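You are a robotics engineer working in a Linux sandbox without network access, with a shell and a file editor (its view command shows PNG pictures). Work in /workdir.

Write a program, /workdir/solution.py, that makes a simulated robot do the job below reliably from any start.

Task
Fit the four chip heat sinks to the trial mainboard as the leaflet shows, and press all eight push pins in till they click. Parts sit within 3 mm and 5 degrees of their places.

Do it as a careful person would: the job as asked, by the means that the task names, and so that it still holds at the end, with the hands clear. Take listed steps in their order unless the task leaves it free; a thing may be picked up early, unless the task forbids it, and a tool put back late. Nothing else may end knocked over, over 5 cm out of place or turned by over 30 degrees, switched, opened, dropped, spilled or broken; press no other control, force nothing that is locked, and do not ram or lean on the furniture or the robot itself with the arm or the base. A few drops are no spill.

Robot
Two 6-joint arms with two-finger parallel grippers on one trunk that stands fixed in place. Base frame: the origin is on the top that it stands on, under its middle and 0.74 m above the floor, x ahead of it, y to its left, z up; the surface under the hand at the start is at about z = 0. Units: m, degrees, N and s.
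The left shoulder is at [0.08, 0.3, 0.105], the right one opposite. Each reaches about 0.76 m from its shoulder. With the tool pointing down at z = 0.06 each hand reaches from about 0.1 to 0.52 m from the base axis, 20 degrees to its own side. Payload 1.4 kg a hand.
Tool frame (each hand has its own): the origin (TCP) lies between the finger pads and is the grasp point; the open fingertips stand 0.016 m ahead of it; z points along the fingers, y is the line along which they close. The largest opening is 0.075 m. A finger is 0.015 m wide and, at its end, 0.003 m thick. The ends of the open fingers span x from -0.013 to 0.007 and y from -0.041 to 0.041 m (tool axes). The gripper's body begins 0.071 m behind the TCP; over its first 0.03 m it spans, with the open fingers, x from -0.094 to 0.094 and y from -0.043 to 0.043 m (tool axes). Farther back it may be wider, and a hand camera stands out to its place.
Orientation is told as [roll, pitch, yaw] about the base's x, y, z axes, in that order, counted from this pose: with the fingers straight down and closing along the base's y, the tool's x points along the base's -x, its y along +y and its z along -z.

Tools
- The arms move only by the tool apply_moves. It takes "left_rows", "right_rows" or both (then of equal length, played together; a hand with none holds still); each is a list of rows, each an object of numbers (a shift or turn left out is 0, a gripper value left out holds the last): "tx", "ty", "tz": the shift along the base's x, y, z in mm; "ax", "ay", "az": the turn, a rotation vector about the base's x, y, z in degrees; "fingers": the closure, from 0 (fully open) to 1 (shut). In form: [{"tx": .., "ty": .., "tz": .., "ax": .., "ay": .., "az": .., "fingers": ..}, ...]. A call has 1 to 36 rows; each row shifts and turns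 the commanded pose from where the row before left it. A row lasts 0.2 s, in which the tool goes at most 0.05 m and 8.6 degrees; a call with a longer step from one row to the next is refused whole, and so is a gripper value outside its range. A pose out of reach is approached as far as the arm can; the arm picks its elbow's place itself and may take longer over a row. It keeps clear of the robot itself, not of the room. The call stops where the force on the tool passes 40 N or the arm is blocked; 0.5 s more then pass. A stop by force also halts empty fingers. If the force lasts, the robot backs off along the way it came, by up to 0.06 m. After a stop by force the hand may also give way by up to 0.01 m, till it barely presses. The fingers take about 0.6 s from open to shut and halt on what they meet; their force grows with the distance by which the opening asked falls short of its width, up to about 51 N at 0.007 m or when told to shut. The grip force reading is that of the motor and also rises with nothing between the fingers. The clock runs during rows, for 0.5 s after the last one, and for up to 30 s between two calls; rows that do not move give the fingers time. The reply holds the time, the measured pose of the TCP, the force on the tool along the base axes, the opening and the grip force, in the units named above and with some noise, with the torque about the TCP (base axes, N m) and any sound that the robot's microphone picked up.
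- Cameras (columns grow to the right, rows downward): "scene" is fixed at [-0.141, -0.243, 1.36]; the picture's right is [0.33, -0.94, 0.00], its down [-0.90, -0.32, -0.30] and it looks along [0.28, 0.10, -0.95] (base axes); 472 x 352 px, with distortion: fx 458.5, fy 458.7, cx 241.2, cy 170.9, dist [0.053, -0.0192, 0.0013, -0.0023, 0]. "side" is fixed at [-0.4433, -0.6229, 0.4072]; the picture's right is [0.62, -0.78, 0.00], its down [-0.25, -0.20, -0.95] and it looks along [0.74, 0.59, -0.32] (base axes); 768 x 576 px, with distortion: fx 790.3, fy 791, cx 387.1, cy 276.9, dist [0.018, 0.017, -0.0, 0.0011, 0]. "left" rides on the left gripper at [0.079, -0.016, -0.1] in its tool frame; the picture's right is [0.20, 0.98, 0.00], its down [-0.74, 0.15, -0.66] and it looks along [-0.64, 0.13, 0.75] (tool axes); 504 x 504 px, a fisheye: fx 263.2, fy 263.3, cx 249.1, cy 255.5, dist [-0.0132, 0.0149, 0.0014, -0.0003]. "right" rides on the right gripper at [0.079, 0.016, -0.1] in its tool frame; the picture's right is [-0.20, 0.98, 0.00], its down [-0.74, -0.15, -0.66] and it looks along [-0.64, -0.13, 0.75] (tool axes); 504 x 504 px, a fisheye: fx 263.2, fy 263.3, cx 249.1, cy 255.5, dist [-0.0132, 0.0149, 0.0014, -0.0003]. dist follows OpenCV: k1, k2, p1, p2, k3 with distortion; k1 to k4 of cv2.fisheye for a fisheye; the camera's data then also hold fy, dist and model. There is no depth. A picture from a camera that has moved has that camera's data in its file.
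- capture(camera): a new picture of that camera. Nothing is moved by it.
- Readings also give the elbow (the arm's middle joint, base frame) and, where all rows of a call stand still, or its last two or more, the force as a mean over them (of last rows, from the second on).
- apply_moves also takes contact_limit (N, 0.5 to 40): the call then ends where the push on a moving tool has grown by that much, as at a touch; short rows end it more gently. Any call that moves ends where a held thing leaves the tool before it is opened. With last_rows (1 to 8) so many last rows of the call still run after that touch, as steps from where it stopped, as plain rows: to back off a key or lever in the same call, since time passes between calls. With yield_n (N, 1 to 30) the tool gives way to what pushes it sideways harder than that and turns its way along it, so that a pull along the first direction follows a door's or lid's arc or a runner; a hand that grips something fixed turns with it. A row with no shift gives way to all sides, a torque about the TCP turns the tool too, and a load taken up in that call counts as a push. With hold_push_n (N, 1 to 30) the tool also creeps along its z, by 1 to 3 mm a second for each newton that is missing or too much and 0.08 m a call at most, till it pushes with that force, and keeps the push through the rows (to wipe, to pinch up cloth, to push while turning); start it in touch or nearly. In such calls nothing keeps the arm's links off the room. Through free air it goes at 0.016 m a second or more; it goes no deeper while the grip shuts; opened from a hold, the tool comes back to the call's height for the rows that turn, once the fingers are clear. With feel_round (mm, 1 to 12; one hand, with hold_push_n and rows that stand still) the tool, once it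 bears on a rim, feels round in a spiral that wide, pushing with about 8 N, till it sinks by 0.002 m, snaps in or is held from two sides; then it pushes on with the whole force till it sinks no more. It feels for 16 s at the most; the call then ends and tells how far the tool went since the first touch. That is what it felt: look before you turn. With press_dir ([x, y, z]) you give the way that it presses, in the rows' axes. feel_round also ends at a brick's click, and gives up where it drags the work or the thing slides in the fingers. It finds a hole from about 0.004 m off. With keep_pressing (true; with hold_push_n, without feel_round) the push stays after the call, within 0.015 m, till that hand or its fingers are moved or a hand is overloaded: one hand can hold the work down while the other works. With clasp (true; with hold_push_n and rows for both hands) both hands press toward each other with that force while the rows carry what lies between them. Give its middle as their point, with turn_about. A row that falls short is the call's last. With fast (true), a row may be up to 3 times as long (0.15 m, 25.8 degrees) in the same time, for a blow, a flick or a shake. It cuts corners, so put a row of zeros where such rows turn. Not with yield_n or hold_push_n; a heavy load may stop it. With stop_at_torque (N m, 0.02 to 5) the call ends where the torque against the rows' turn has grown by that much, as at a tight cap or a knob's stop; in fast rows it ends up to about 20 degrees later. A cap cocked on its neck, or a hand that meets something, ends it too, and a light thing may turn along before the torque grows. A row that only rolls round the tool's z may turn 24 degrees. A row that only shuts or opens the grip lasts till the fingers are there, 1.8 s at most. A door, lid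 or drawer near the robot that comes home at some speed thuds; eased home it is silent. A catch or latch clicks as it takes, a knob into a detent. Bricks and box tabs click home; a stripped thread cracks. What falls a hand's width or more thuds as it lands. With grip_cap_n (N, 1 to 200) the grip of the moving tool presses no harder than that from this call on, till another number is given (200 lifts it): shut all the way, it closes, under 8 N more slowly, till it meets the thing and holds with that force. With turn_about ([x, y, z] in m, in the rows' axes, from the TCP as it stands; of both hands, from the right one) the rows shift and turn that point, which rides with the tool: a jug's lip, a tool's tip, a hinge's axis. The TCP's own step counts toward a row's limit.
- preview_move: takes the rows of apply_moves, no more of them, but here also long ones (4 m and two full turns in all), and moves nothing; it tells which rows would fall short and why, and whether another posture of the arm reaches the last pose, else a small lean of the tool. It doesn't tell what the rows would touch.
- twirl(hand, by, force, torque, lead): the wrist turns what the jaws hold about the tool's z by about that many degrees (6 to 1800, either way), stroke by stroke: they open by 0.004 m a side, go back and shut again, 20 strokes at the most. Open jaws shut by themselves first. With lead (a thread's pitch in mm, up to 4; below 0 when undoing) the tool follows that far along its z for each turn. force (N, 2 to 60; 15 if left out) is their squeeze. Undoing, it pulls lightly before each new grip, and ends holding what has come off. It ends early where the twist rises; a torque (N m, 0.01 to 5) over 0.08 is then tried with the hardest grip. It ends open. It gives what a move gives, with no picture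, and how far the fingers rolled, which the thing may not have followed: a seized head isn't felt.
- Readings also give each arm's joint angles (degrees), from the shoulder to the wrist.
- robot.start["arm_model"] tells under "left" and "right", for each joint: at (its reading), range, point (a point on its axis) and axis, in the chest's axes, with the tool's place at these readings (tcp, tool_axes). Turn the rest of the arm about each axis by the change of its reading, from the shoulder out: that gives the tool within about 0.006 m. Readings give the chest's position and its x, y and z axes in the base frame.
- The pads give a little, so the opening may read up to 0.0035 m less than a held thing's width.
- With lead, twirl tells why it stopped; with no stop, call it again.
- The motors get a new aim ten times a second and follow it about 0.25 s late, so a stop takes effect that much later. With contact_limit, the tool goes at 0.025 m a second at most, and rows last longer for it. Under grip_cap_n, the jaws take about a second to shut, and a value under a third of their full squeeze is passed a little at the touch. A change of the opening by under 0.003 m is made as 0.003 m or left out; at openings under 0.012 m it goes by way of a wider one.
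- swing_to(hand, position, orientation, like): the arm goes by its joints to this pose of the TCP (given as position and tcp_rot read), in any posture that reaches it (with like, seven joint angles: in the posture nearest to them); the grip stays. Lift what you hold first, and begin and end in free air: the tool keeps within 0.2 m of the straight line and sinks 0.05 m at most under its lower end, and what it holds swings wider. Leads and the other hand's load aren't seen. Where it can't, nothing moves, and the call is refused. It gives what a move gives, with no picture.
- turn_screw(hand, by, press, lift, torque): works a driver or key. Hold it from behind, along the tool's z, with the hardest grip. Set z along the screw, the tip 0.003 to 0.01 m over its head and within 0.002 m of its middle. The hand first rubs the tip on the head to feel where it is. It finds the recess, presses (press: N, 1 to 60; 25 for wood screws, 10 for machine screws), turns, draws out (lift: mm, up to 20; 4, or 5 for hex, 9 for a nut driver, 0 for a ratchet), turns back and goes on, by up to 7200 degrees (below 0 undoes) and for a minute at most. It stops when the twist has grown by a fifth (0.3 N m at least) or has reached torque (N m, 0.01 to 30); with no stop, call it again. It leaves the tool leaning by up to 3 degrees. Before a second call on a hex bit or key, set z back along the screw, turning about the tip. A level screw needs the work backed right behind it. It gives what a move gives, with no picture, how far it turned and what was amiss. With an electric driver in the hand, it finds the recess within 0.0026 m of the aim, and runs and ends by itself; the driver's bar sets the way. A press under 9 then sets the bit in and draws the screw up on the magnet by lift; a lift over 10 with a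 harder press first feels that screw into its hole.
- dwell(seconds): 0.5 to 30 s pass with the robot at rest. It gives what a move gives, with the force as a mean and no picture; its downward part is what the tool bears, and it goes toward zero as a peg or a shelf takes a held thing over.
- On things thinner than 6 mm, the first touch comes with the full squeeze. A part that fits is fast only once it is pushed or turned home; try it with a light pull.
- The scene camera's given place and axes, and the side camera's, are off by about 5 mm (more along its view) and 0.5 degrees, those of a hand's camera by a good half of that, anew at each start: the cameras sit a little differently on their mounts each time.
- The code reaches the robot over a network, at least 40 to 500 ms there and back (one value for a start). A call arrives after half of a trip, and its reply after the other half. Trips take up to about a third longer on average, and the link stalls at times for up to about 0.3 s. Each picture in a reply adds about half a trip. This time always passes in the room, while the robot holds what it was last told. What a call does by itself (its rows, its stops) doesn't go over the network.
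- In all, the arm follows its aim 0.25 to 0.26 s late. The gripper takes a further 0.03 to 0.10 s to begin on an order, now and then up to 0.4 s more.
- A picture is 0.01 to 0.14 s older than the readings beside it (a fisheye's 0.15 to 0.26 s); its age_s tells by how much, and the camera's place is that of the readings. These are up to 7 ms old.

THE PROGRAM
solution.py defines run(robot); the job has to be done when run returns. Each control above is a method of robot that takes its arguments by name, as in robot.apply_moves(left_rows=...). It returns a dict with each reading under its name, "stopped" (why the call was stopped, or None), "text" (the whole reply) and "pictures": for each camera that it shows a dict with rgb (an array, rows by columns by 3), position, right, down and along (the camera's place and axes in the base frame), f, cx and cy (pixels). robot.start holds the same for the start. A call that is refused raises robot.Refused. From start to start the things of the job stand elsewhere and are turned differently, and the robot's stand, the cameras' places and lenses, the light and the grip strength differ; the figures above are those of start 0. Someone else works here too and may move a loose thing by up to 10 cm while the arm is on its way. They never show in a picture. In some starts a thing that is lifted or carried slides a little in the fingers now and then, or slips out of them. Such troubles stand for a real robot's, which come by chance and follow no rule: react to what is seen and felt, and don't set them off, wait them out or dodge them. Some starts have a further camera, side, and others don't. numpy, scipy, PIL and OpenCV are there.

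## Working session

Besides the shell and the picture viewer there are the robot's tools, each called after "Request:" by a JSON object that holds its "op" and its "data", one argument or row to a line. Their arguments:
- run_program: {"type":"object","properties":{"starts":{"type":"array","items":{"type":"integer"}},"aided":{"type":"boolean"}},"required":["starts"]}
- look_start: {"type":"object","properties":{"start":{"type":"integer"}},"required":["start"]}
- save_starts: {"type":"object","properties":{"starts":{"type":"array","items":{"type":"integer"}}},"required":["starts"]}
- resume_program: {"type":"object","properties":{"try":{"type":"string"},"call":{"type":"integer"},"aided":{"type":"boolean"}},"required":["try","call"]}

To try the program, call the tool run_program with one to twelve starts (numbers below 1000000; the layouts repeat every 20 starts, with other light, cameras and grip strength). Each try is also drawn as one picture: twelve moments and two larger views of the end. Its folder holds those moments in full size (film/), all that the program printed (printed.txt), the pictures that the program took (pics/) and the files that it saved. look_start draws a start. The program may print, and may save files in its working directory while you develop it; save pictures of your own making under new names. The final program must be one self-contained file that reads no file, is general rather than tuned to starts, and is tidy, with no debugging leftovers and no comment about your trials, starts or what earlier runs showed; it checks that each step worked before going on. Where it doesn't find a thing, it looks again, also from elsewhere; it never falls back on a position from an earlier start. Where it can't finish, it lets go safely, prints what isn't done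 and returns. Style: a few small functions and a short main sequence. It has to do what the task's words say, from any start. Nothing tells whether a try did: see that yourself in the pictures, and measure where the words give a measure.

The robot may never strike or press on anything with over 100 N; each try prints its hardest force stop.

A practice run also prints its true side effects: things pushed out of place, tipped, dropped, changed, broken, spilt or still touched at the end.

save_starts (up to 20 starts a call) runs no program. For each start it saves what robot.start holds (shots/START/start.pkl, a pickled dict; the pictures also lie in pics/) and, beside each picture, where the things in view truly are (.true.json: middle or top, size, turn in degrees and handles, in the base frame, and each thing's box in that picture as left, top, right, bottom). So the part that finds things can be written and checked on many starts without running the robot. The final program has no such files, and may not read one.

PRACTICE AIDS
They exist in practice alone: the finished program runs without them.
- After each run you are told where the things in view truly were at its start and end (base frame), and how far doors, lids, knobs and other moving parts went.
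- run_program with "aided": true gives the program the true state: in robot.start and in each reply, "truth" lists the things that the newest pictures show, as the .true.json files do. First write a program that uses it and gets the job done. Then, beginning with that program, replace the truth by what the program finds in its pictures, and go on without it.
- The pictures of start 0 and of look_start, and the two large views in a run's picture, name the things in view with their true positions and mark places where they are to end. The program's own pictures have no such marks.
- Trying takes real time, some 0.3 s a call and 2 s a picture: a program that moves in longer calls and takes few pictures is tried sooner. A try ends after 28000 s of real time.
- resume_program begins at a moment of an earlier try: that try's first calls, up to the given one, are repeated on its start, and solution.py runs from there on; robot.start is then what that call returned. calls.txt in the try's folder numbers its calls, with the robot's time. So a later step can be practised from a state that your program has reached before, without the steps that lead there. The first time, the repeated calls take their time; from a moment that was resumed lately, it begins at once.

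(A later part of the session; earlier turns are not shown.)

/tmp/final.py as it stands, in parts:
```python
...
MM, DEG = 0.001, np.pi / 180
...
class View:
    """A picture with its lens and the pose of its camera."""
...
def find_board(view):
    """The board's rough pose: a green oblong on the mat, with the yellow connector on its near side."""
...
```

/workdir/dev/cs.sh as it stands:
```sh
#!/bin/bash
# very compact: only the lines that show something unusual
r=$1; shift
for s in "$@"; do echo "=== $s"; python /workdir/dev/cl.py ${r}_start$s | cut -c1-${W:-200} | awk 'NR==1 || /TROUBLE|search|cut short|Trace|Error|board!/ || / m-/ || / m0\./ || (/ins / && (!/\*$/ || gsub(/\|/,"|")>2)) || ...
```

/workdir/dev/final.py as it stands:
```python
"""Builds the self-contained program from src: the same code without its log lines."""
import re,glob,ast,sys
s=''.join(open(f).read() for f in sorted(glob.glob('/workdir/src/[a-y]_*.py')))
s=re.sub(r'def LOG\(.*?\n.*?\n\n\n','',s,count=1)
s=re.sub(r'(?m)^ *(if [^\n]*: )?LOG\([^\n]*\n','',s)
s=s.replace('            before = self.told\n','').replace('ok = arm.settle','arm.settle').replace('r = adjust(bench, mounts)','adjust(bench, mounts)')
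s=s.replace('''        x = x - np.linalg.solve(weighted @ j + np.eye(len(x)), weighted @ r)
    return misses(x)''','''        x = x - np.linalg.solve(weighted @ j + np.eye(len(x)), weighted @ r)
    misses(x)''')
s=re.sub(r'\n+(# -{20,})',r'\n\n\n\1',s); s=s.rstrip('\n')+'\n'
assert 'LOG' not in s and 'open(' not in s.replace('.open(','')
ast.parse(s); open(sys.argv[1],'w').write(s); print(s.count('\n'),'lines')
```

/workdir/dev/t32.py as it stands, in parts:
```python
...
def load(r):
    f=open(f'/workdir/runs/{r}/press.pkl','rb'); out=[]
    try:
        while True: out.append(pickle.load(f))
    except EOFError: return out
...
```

Request:
{"op": "run_program", "data": {
  "starts": [81,82,83,84,85,87,88,93,94,95],
  "aided": true
}}

```text
start 81: the simulator could not run this start; take another

start 82: the simulator could not run this start; take another

start 83: the simulator could not run this start; take another

start 84: the program ran to its end; ended at 1874 s after 954 calls; force stops 0; side effects: none; picture: runs/079_start84/film.png
truly, at the start (base frame, m): chip heat sink middle [0.288, 0.386, 0.013], turned 11.0 degrees; chip heat sink middle [0.459, 0.434, 0.009], turned 40.0 degrees; chip heat sink middle [0.121, 0.43, 0.012], turned 137.0 degrees; chip heat sink middle [0.145, 0.236, 0.008], turned -101.0 degrees; push pin middle [0.299, -0.193, 0.005], turned -110.0 degrees; push pin middle [0.359, -0.085, 0.004], turned -16.0 degrees; push pin middle [0.118, -0.095, 0.004], turned -105.0 degrees; push pin middle [0.292, 0.012, 0.01], turned -97.0 degrees; push pin middle [0.432, 0.038, 0.004], turned -136.0 degrees; push pin middle [0.129, 0.103, 0.004], turned -31.0 degrees; push pin middle [0.099, 0.019, 0.004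], turned -144.0 degrees; push pin middle [0.145, 0.033, 0.004], turned 53.0 degrees; carton middle [0.43, -0.355, 0.045], turned 0.0 degrees; trial mainboard leaflet middle [0.563, 0.06, 0.133], turned -91.0 degrees; carton middle [0.43, 0.675, 0.045], turned 0.0 degrees; carton middle [0.557, -0.45, 0.51], turned -90.0 degrees
truly, at the end (base frame, m): chip heat sink middle [0.35, 0.208, 0.026], turned -90.0 degrees; chip heat sink middle [0.352, 0.09, 0.022], turned -90.0 degrees; chip heat sink middle [0.268, 0.214, 0.025], turned -90.0 degrees; chip heat sink middle [0.27, 0.096, 0.021], turned -90.0 degrees; push pin middle [0.27, 0.054, 0.021], turned -159.0 degrees; push pin middle [0.27, 0.183, 0.021], turned -75.0 degrees; push pin middle [0.356, 0.123, 0.021], turned -106.0 degrees; push pin middle [0.341, 0.246, 0.021], turned -16.0 degrees; push pin middle [0.27, 0.138, 0.021], turned 165.0 degrees; push pin middle [0.359, 0.17, 0.021], turned -135.0 degrees; push pin middle [0.266, 0.245, 0.021], turned 75.0 degrees; push pin middle [0.348, 0.057, 0.021], turned -45.0 degrees; carton middle [0.43, 0.675, 0.045], turned 0.0 degrees; carton middle [0.43, -0.355, 0.045], turned 0.0 degrees; carton middle [0.43, 0.905, 0.045], turned 0.0 degrees
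1 troubles; All four sinks are seated and all eight pins have clicked.

start 85: the simulator could not run this start; take another

start 87: the program ran to its end; ended at 1725 s after 901 calls; force stops 0; side effects: none; picture: runs/079_start87/film.png
truly, at the start (base frame, m): chip heat sink middle [0.372, 0.296, 0.013], turned 70.0 degrees; chip heat sink middle [0.273, 0.45, 0.009], turned 172.0 degrees; chip heat sink middle [0.17, 0.261, 0.012], turned 58.0 degrees; chip heat sink middle [0.292, 0.318, 0.008], turned 79.0 degrees; push pin middle [0.403, 0.094, 0.011], turned 161.0 degrees; push pin middle [0.171, 0.152, 0.004], turned 125.0 degrees; push pin middle [0.149, -0.248, 0.004], turned -107.0 degrees; push pin middle [0.324, -0.044, 0.007], turned -114.0 degrees; push pin middle [0.361, -0.285, 0.004], turned -43.0 degrees; push pin middle [0.147, -0.076, 0.004], turned -88.0 degrees; push pin middle [0.387, -0.143, 0.004], turned -127.0 degrees; push pin middle [0.114, -0.146, 0.004], turned -133.0 degrees; carton middle [0.43, -0.405, 0.045], turned 0.0 degrees; trial mainboard leaflet middle [0.55, 0.062, 0.133], turned -87.0 degrees; carton middle [0.43, 0.625, 0.045], turned 0.0 degrees
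truly, at the end (base frame, m): chip heat sink middle [0.35, 0.158, 0.026], turned -90.0 degrees; chip heat sink middle [0.352, 0.04, 0.022], turned 90.0 degrees; chip heat sink middle [0.268, 0.164, 0.025], turned 90.0 degrees; chip heat sink middle [0.27, 0.046, 0.021], turned -90.0 degrees; push pin middle [0.341, 0.196, 0.021], turned 76.0 degrees; push pin middle [0.359, 0.12, 0.021], turned -105.0 degrees; push pin middle [0.27, 0.004, 0.021], turned 65.0 degrees; push pin middle [0.356, 0.073, 0.021], turned -180.0 degrees; push pin middle [0.348, 0.007, 0.021], turned -97.0 degrees; push pin middle [0.266, 0.195, 0.021], turned 88.0 degrees; push pin middle [0.27, 0.088, 0.021], turned 151.0 degrees; carton middle [0.43, 0.625, 0.045], turned 0.0 degrees; carton middle [0.43, -0.405, 0.045], turned 0.0 degrees; carton middle [0.43, 0.855, 0.045], turned 0.0 degrees
0 troubles; All four sinks are seated and all eight pins have clicked.

start 88: the simulator could not run this start; take another

start 93: the program ran to its end; ended at 2003 s after 945 calls; force stops 0; side effects: none; picture: runs/079_start93/film.png
truly, at the start (base frame, m): chip heat sink middle [0.417, 0.309, 0.013], turned 179.0 degrees; chip heat sink middle [0.45, 0.132, 0.009], turned -140.0 degrees; chip heat sink middle [0.206, 0.178, 0.012], turned -155.0 degrees; chip heat sink middle [0.326, 0.128, 0.008], turned -135.0 degrees; push pin middle [0.119, -0.132, 0.004], turned 17.0 degrees; push pin middle [0.467, -0.402, 0.004], turned 94.0 degrees; push pin middle [0.227, -0.263, 0.004], turned -107.0 degrees; push pin middle [0.247, -0.207, 0.004], turned -75.0 degrees; push pin middle [0.139, -0.052, 0.004], turned -86.0 degrees; push pin middle [0.406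, -0.257, 0.004], turned 159.0 degrees; push pin middle [0.257, -0.122, 0.01], turned -125.0 degrees; push pin middle [0.39, -0.182, 0.011], turned -20.0 degrees; carton middle [0.48, 0.475, 0.045], turned 0.0 degrees; carton middle [0.48, -0.555, 0.045], turned 0.0 degrees; trial mainboard leaflet middle [0.611, -0.042, 0.133], turned -90.0 degrees; carton middle [0.48, 0.705, 0.045], turned 0.0 degrees
truly, at the end (base frame, m): chip heat sink middle [0.4, 0.008, 0.026], turned 90.0 degrees; chip heat sink middle [0.402, -0.11, 0.022], turned 90.0 degrees; chip heat sink middle [0.318, 0.014, 0.025], turned 90.0 degrees; chip heat sink middle [0.32, -0.104, 0.021], turned 90.0 degrees; push pin middle [0.32, -0.017, 0.021], turned -157.0 degrees; push pin middle [0.406, -0.077, 0.021], turned 172.0 degrees; push pin middle [0.32, -0.062, 0.021], turned 126.0 degrees; push pin middle [0.316, 0.045, 0.021], turned 164.0 degrees; push pin middle [0.398, -0.143, 0.021], turned -112.0 degrees; push pin middle [0.32, -0.146, 0.021], turned 105.0 degrees; push pin middle [0.391, 0.046, 0.021], turned 105.0 degrees; push pin middle [0.409, -0.03, 0.021], turned -67.0 degrees; carton middle [0.48, -0.555, 0.045], turned 0.0 degrees; carton middle [0.48, 0.475, 0.045], turned 0.0 degrees; carton middle [0.48, 0.705, 0.045], turned 0.0 degrees
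1 troubles; All four sinks are seated and all eight pins have clicked.

start 94: the program ran to its end; ended at 1598 s after 804 calls; force stops 0; side effects: none; picture: runs/079_start94/film.png
truly, at the start (base frame, m): chip heat sink middle [0.384, 0.174, 0.013], turned 74.0 degrees; chip heat sink middle [0.17, 0.077, 0.009], turned -55.0 degrees; chip heat sink middle [0.402, 0.301, 0.012], turned -137.0 degrees; chip heat sink middle [0.23, 0.262, 0.008], turned 12.0 degrees; push pin middle [0.49, -0.299, 0.004], turned -69.0 degrees; push pin middle [0.226, -0.152, 0.004], turned 48.0 degrees; push pin middle [0.388, -0.192, 0.008], turned -78.0 degrees; push pin middle [0.41, -0.25, 0.004], turned 171.0 degrees; push pin middle [0.275, -0.318, 0.004], turned -109.0 degrees; push pin middle [0.428, -0.353, 0.004], turned -19.0 degrees; push pin middle [0.265, -0.224, 0.004], turned 50.0 degrees; push pin middle [0.257, -0.087, 0.01], turned 173.0 degrees; carton middle [0.48, 0.475, 0.045], turned 0.0 degrees; carton middle [0.48, -0.555, 0.045], turned 0.0 degrees; trial mainboard leaflet middle [0.599, -0.039, 0.133], turned -94.0 degrees; carton middle [0.48, 0.705, 0.045], turned 0.0 degrees
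truly, at the end (base frame, m): chip heat sink middle [0.4, 0.008, 0.026], turned 90.0 degrees; chip heat sink middle [0.402, -0.11, 0.022], turned -90.0 degrees; chip heat sink middle [0.318, 0.014, 0.025], turned 90.0 degrees; chip heat sink middle [0.32, -0.104, 0.021], turned -90.0 degrees; push pin middle [0.32, -0.062, 0.021], turned 112.0 degrees; push pin middle [0.32, -0.017, 0.021], turned -158.0 degrees; push pin middle [0.391, 0.046, 0.021], turned 74.0 degrees; push pin middle [0.32, -0.146, 0.021], turned -76.0 degrees; push pin middle [0.398, -0.143, 0.021], turned -76.0 degrees; push pin middle [0.409, -0.03, 0.021], turned -60.0 degrees; push pin middle [0.406, -0.077, 0.021], turned 73.0 degrees; push pin middle [0.316, 0.045, 0.021], turned 158.0 degrees; carton middle [0.48, -0.555, 0.045], turned 0.0 degrees; carton middle [0.48, 0.475, 0.045], turned 0.0 degrees; carton middle [0.48, 0.705, 0.045], turned 0.0 degrees; fin pack middle [0.285, 0.925, 0.01], turned -90.0 degrees
0 troubles; All four sinks are seated and all eight pins have clicked.

start 95: the program ran to its end; ended at 2213 s after 974 calls; force stops 1, the hardest at 40 N; side effects: none; picture: runs/079_start95/film.png
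truly, at the start (base frame, m): chip heat sink middle [0.495, 0.302, 0.013], turned -29.0 degrees; chip heat sink middle [0.185, 0.324, 0.009], turned 25.0 degrees; chip heat sink middle [0.207, 0.188, 0.012], turned -8.0 degrees; chip heat sink middle [0.343, 0.145, 0.008], turned -78.0 degrees; push pin middle [0.27, 0.041, 0.012], turned 106.0 degrees; push pin middle [0.421, -0.352, 0.004], turned -109.0 degrees; push pin middle [0.458, -0.248, 0.004], turned -46.0 degrees; push pin middle [0.331, -0.459, 0.004], turned 84.0 degrees; push pin middle [0.495, 0.028, 0.004], turned 39.0 degrees; push pin middle [0.474, -0.078, 0.004], turned 11.0 degrees; push pin middle [0.171, -0.167, 0.004], turned -114.0 degrees; push pin middle [0.266, -0.323, 0.004], turned -104.0 degrees; carton middle [0.48, 0.475, 0.045], turned 0.0 degrees; carton middle [0.48, -0.555, 0.045], turned 0.0 degrees; trial mainboard leaflet middle [0.624, -0.04, 0.133], turned -90.0 degrees; carton middle [0.48, 0.705, 0.045], turned 0.0 degrees
truly, at the end (base frame, m): chip heat sink middle [0.4, 0.008, 0.026], turned -90.0 degrees; chip heat sink middle [0.402, -0.11, 0.022], turned 90.0 degrees; chip heat sink middle [0.318, 0.014, 0.025], turned -90.0 degrees; chip heat sink middle [0.32, -0.104, 0.021], turned -90.0 degrees; push pin middle [0.391, 0.046, 0.021], turned 97.0 degrees; push pin middle [0.406, -0.077, 0.021], turned 68.0 degrees; push pin middle [0.32, -0.062, 0.021], turned 89.0 degrees; push pin middle [0.32, -0.146, 0.021], turned -142.0 degrees; push pin middle [0.32, -0.017, 0.021], turned 143.0 degrees; push pin middle [0.398, -0.143, 0.021], turned 105.0 degrees; push pin middle [0.316, 0.045, 0.021], turned 149.0 degrees; push pin middle [0.409, -0.03, 0.021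], turned -156.0 degrees; carton middle [0.48, -0.555, 0.045], turned 0.0 degrees; carton middle [0.48, 0.475, 0.045], turned 0.0 degrees; carton middle [0.48, 0.705, 0.045], turned 0.0 degrees; fin pack middle [0.285, 0.925, 0.01], turned -90.0 degrees
2 troubles; All four sinks are seated and all eight pins have clicked.
```

```bash
cd /workdir; ls -d runs/079*; for s in 81 82 83 85 88; do ls -la --time-style=full-iso runs/079_start$s 2>/dev/null | head -8; done; free -m; dev/cs.sh 079 84 87 93 94 95; grep -B3 -A2 'passed its limit' runs/079_start95/tap.txt | cut -c1-300 | head -8
```

```text
runs/079_start81
runs/079_start82
runs/079_start83
runs/079_start84
runs/079_start85
runs/079_start87
runs/079_start88
runs/079_start93
runs/079_start94
runs/079_start95
total 2992
drwxr-xr-x   4 agent agent   4096 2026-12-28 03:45:18.474150149 +0000 .
drwxr-xr-x 151 agent agent   4096 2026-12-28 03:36:28.482173950 +0000 ..
drwxr-xr-x   2 agent agent  20480 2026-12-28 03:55:42.450122127 +0000 .link
-rw-r--r--   1 agent agent 526030 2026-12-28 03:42:58.286156445 +0000 ck_163.gz
-rw-r--r--   1 agent agent 526646 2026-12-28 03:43:46.398154284 +0000 ck_194.gz
-rw-r--r--   1 agent agent 526842 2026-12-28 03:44:20.274152763 +0000 ck_220.gz
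-rw-r--r--   1 agent agent 526977 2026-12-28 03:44:49.582151447 +0000 ck_242.gz
total 3052
drwxr-xr-x   4 agent agent   4096 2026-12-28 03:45:56.042148462 +0000 .
drwxr-xr-x 151 agent agent   4096 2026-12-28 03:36:28.482173950 +0000 ..
drwxr-xr-x   2 agent agent  20480 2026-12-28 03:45:55.986148464 +0000 .link
-rw-r--r--   1 agent agent 536855 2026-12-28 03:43:32.962154887 +0000 ck_178.gz
-rw-r--r--   1 agent agent 537259 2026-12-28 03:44:10.242153213 +0000 ck_207.gz
-rw-r--r--   1 agent agent 537312 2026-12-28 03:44:51.686151352 +0000 ck_242.gz
-rw-r--r--   1 agent agent 537411 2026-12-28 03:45:21.154150029 +0000 ck_267.gz
total 3132
drwxr-xr-x   4 agent agent   4096 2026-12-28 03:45:39.154149220 +0000 .
drwxr-xr-x 151 agent agent   4096 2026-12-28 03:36:28.482173950 +0000 ..
drwxr-xr-x   2 agent agent  20480 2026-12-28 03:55:42.558122122 +0000 .link
-rw-r--r--   1 agent agent 554551 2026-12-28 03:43:29.630155037 +0000 ck_183.gz
-rw-r--r--   1 agent agent 554907 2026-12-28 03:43:54.450153922 +0000 ck_205.gz
-rw-r--r--   1 agent agent 555110 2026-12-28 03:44:32.606152209 +0000 ck_238.gz
-rw-r--r--   1 agent agent 555156 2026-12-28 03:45:06.178150701 +0000 ck_268.gz
total 3072
drwxr-xr-x   4 agent agent   4096 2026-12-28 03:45:47.558148843 +0000 .
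drwxr-xr-x 151 agent agent   4096 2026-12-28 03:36:28.482173950 +0000 ..
drwxr-xr-x   2 agent agent  20480 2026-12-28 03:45:57.142148413 +0000 .link
-rw-r--r--   1 agent agent 533652 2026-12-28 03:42:52.030156726 +0000 ck_186.gz
-rw-r--r--   1 agent agent 534019 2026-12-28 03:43:19.650155485 +0000 ck_208.gz
-rw-r--r--   1 agent agent 534398 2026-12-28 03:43:55.114153893 +0000 ck_239.gz
-rw-r--r--   1 agent agent 534590 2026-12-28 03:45:11.210150475 +0000 ck_332.gz
total 2336
drwxr-xr-x   4 agent agent   4096 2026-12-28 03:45:45.430148938 +0000 .
drwxr-xr-x 151 agent agent   4096 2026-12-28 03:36:28.482173950 +0000 ..
drwxr-xr-x   2 agent agent  20480 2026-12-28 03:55:43.541901362 +0000 .link
-rw-r--r--   1 agent agent 607539 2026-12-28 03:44:50.818151391 +0000 ck_258.gz
-rw-r--r--   1 agent agent 607947 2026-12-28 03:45:17.214150206 +0000 ck_279.gz
-rw-r--r--   1 agent agent 608068 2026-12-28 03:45:45.490148936 +0000 ck_305.gz
-rw-r--r--   1 agent agent   1804 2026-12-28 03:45:56.248059477 +0000 log.txt
               total        used        free      shared  buff/cache   available
Mem:            3984         331        3475          13         416        3653
Swap:              0           0           0
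=== 84
 rms0.76/10 rms0.72/20 rack0.51 Fpi:0.90 Fpi:0.89 Fpi:0.88 Fpi:0.89 Fpi:0.85 Fpi:0.85 Fpi:0.82
 pick pin r #106 m0.7 @278,8,4 s1.00/0.67 moved2,3 d0.1,0.2,4.2 d0.1,0.2,4.0 d0.1,0.3,3.9
TROUBLE the fingers do not get down round the pin part
search ['pin'] [0.28 0.01 0.01]
picks: 19 sinks: 4 inserts: 8
=== 87
 rms0.55/10 rms0.64/20 rack0.49 Fpi:0.92 Fpi:0.90 Fpi:0.85 Fpi:0.82 Fpi:0.81 Fpi:0.89
 pick pin l #620 m0.1 @399,78,12 s1.00/0.89 d-0.2,-0.2,1.8 d-0.3,-0.2,1.6 h30:1.4,13.3 SET m3.0 @135,70
  ins m1.6 @49,20 |(0.7,0.8)7.6 5.2~5 3.1/14N 1.8/15N -0.1/20N -3.2/24N ih1.00(-1.7,0.6,7°) P34°(-3.7,10.8)
picks: 16 sinks: 4 inserts: 9
=== 93
 rms0.60/10 rms0.67/20 rack0.69 Fpi:0.89 Fpi:0.86 Fpi:0.81 Fpi:0.80 Fpi:0.78
 pick silver l #192 m3.5 @326,126,2 s0.83/0.66 h33:0.1,20.7 seat m3.6 ih0.77(-1.0,0.0,0°) |L2.5 ih0.81(0.2,0.4,-1°) |L-2.0 ok0.84(0.1,-0.9,0.1,0°)
TROUBLE the pin part is no longer where it was
search ['pin'] [ 0.42 -0.27 0. ] Fpi:0.85
  ins m2.6 @-40,33 |8.9 8.0/13N |8.9 8.1/11N |9.0 8.1/13N |9.1 8.3/12N |9.4 8.2 |9.3 8.0/11N |6.6 3.3 1.2/13N -3.5/16N*
picks: 20 sinks: 4 inserts: 8
=== 94
 rms0.65/10 rms0.70/20 rack0.67 Fpi:0.92 Fpi:0.90 Fpi:0.89 Fpi:0.87 Fpi:0.87 Fpi:0.87 Fpi:0.84
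picks: 17 sinks: 4 inserts: 8
=== 95
 rms0.52/10 rms0.61/20 rack0.54 Fpi:0.92 Fpi:0.91 Fpi:0.91 Fpi:0.90 Fpi:0.89 Fpi:0.89
search ['pin'] None A5
 pick pin r #564 m-0.3 @314,-463,6 s0.27/0.00 moved-4,-10
TROUBLE the pin part is no longer where it was
search ['pin'] [ 0.31 -0.47 0.01]
 pick pin r #564 m0.3 @314,-463,6 s0.97/0.79 h8:-3.2,27.1 SET m3.6 @205,-0 A9 d0.5,0.1,2.5 d0.1,0.2,2.3 d-0.0,0.2,2.2
TROUBLE the pin part is no longer where it was
search ['pin'] [0.21 0. 0.01] Fpi:0.85
picks: 18 sinks: 4 inserts: 8
885 apply_moves {'right_rows': 3} None [0.3259, -0.4623, 0.0274] [-2.9, 2.0, -0.5] 0.04 0.2 []
886 apply_moves {'right_rows': 3} None [0.3267, -0.4624, 0.0278] [0.1, 0.4, -0.7] 0.04 0.0 []
887 apply_moves {'right_rows': 6, 'contact_limit': 25} None [0.327, -0.4625, 0.0191] [-0.1, 1.0, 4.1] 0.04 0.3 []
888 apply_moves {'right_rows': 2, 'grip_cap_n': 200} stopped in row 1 (right hand): the force on the tool passed its limit at 40 N (the readings are from after the stop); the commanded pose is now the measured one [0.3342, -0.4647, 0.0371] [-1.5, 2.3, 3.8] 0.0084 51.6 ['stops so far: 1, the hardest 
889 apply_moves {'right_rows': 14} None [0.3276, -0.4608, 0.1195] [0.0, 0.5, -2.0] 0.0084 51.3 ['stops so far: 1, the hardest at 40 N']
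890 apply_moves {'right_rows': 28} None [0.1939, 0.0036, 0.0556] [0.9, 0.4, 1.9] 0.0084 50.8 ['stops so far: 1, the hardest at 40 N']
```

```bash
cd /workdir && python dev/final.py /tmp/f.py && awk '{n=length($0); if(n>120)a++; if(n>130)b++; if(n>140)c++} END{print a,b,c}' /tmp/f.py; grep -c 'def ' /tmp/f.py; ls shots | tr '\n' ' '; cat > dev/t60.py <<'EOF'
import sys,re,json; sys.path+=['/workdir/dev','/workdir']
from whole import *
for d in sorted(glob.glob('/workdir/shots/*/start.pkl'),key=lambda s:int(s.split('/')[-2])):
    s=pickle.load(open(d,'rb')); o=[]
    for cam in ('scene','side'):
        if cam in s['pictures']:
            try: m=find_board(View(s['pictures'][cam],[])); o.append(f"{m[0,3]/MM:.0f},{m[1,3]/MM:.0f},{np.arctan2(m[1,0],m[0,0])/DEG:.0f}")
            except Trouble: o.append('none')
    print(d.split('/')[-2],*o,end=' | ')
EOF
python dev/t60.py
```

```text
1773 lines
38 10 3
189
0 1 10 11 12 13 14 15 16 17 18 19 2 3 4 5 6 7 8 9 0 360,-51,0 none | 1 379,39,0 362,67,0 | 2 360,-51,-1 none | 3 308,-100,0 312,-85,0 | 4 none 308,136,0 | 5 359,95,1 366,103,1 | 6 none 355,250,0 | 7 320,110,0 314,101,1 | 8 360,-56,-0 355,-43,0 | 9 357,12,0 none | 10 352,-11,0 none | 11 351,42,0 none | 12 none 361,-244,-0 | 13 371,-60,0 none | 14 361,-47,0 359,-54,-1 | 15 366,-42,1 362,-53,0 | 16 342,134,0 362,151,0 | 17 320,9,0 314,3,0 | 18 369,50,0 364,52,0 | 19 361,-48,-1 354,-63,0 | 
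```

```bash
cd /workdir; cat build.sh; cat dev/final.py; wc -l src/*.py; cat src/j_main.py
```

```text
#!/bin/bash
cd /workdir && cat src/[a-y]_*.py > dev/lib.py
"""Builds the self-contained program from src: the same code without its log lines."""
import re,glob,ast,sys
s=''.join(open(f).read() for f in sorted(glob.glob('/workdir/src/[a-y]_*.py')))
s=re.sub(r'def LOG\(.*?\n.*?\n\n\n','',s,count=1)
s=re.sub(r'(?m)^ *(if [^\n]*: )?LOG\([^\n]*\n','',s)
s=s.replace('            before = self.told\n','').replace('ok = arm.settle','arm.settle').replace('r = adjust(bench, mounts)','adjust(bench, mounts)')
s=s.replace('''        x = x - np.linalg.solve(weighted @ j + np.eye(len(x)), weighted @ r)
    return misses(x)''','''        x = x - np.linalg.solve(weighted @ j + np.eye(len(x)), weighted @ r)
    misses(x)''')
s=re.sub(r'\n+(# -{20,})',r'\n\n\n\1',s); s=s.rstrip('\n')+'\n'
assert 'LOG' not in s and 'open(' not in s.replace('.open(','')
ast.parse(s); open(sys.argv[1],'w').write(s); print(s.count('\n'),'lines')
   97 src/a_geometry.py
  138 src/b_pictures.py
  233 src/c_shapes.py
  242 src/d_arm.py
  230 src/e_bench.py
  120 src/f_calibrate.py
  199 src/g_find.py
  325 src/h_handle.py
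  139 src/i_pins.py
   80 src/j_main.py
 1803 total


# ---------------------------------------------------------------- the job

def clear_board(bench):
    """Lays the pins that lie or stand on the board or its carrier onto the table."""
    while any(map(bench.loose, SINKS)):
        pins = [pin for pin in bench.loose("pin") if on_board(bench, pin)]
        way = best_of(bench, [way for pin in pins for way in Planner(bench, pin).ways()])
        if way.mark < POOR:
            return
        pick(bench, way)
        set_down(bench, way.arm, ways_onward(bench, bench.board @ shift(0.04 * Z) @ DOWN))
        if way.thing.held[2, 2] > 0.8:  # held along the fingers, it topples when it is let go
            bench.last_place = bench.things.pop().place[:3, 3]
            find_again(bench)


def do_job(bench):
    """Does whatever of the job is still open."""
    if bench.things:
        find_again(bench)
    else:
        look_round(bench)
        find_again(bench)
    clear_board(bench)
    for kind in SINKS:
        fit_sink(bench, kind)
    while open_holes(bench):
        fit_pin(bench)


def stand_back(bench):
    """Lifts the hands, lays down what they hold and parks them."""
    for arm in bench.arms:
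        if arm.load:
            bench.last_place = arm.tool[:3, 3]
        arm.rise(0.085)
    for arm in sorted(bench.arms, key=Arm.holds):
        if arm.holds():
            arm.grip(0)
            set_down(bench, arm)
            bench.last_place = bench.things.pop().place[:3, 3]
        arm.load = None
        bench.park(arm)


def let_down(bench):
    """Lowers what the hands hold straight down till it touches, lets go and stands back."""
    for arm in filter(Arm.holds, bench.arms):
        arm.glide(shift(-carry(arm.tool, arm.laden())[:, 2].min() * Z) @ arm.tool, contact_limit=20)
        arm.grip(arm.gap + RELEASE)
    stand_back(bench)


def attempt(step, bench):
    """Tells whether the step went through."""
    try:
        step(bench)
        return True
    except (Trouble, bench.robot.Refused) as trouble:
        print("Trouble:", trouble)
        LOG("TROUBLE", trouble)
        return False


def still_to_fit(bench):
    fitted = [thing.kind for thing in bench.things if thing.fitted]
    left = [f"the {kind} sink" for kind in SINKS if kind not in fitted]
    return ", ".join(left + [f"{8 - fitted.count('pin')} of the pins"] * (fitted.count("pin") < 8))


def run(robot):
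    bench, states = Bench(robot), []
    while still_to_fit(bench) and states.count(still_to_fit(bench)) < 8:
        attempt(do_job, bench)
        states.append(still_to_fit(bench))
        if not any(attempt(step, bench) for step in (stand_back, stand_back, stand_back, let_down)):
            break
    print(f"Not fitted: {still_to_fit(bench)}" if still_to_fit(bench) else "All four sinks are seated and all eight pins have clicked.")
```

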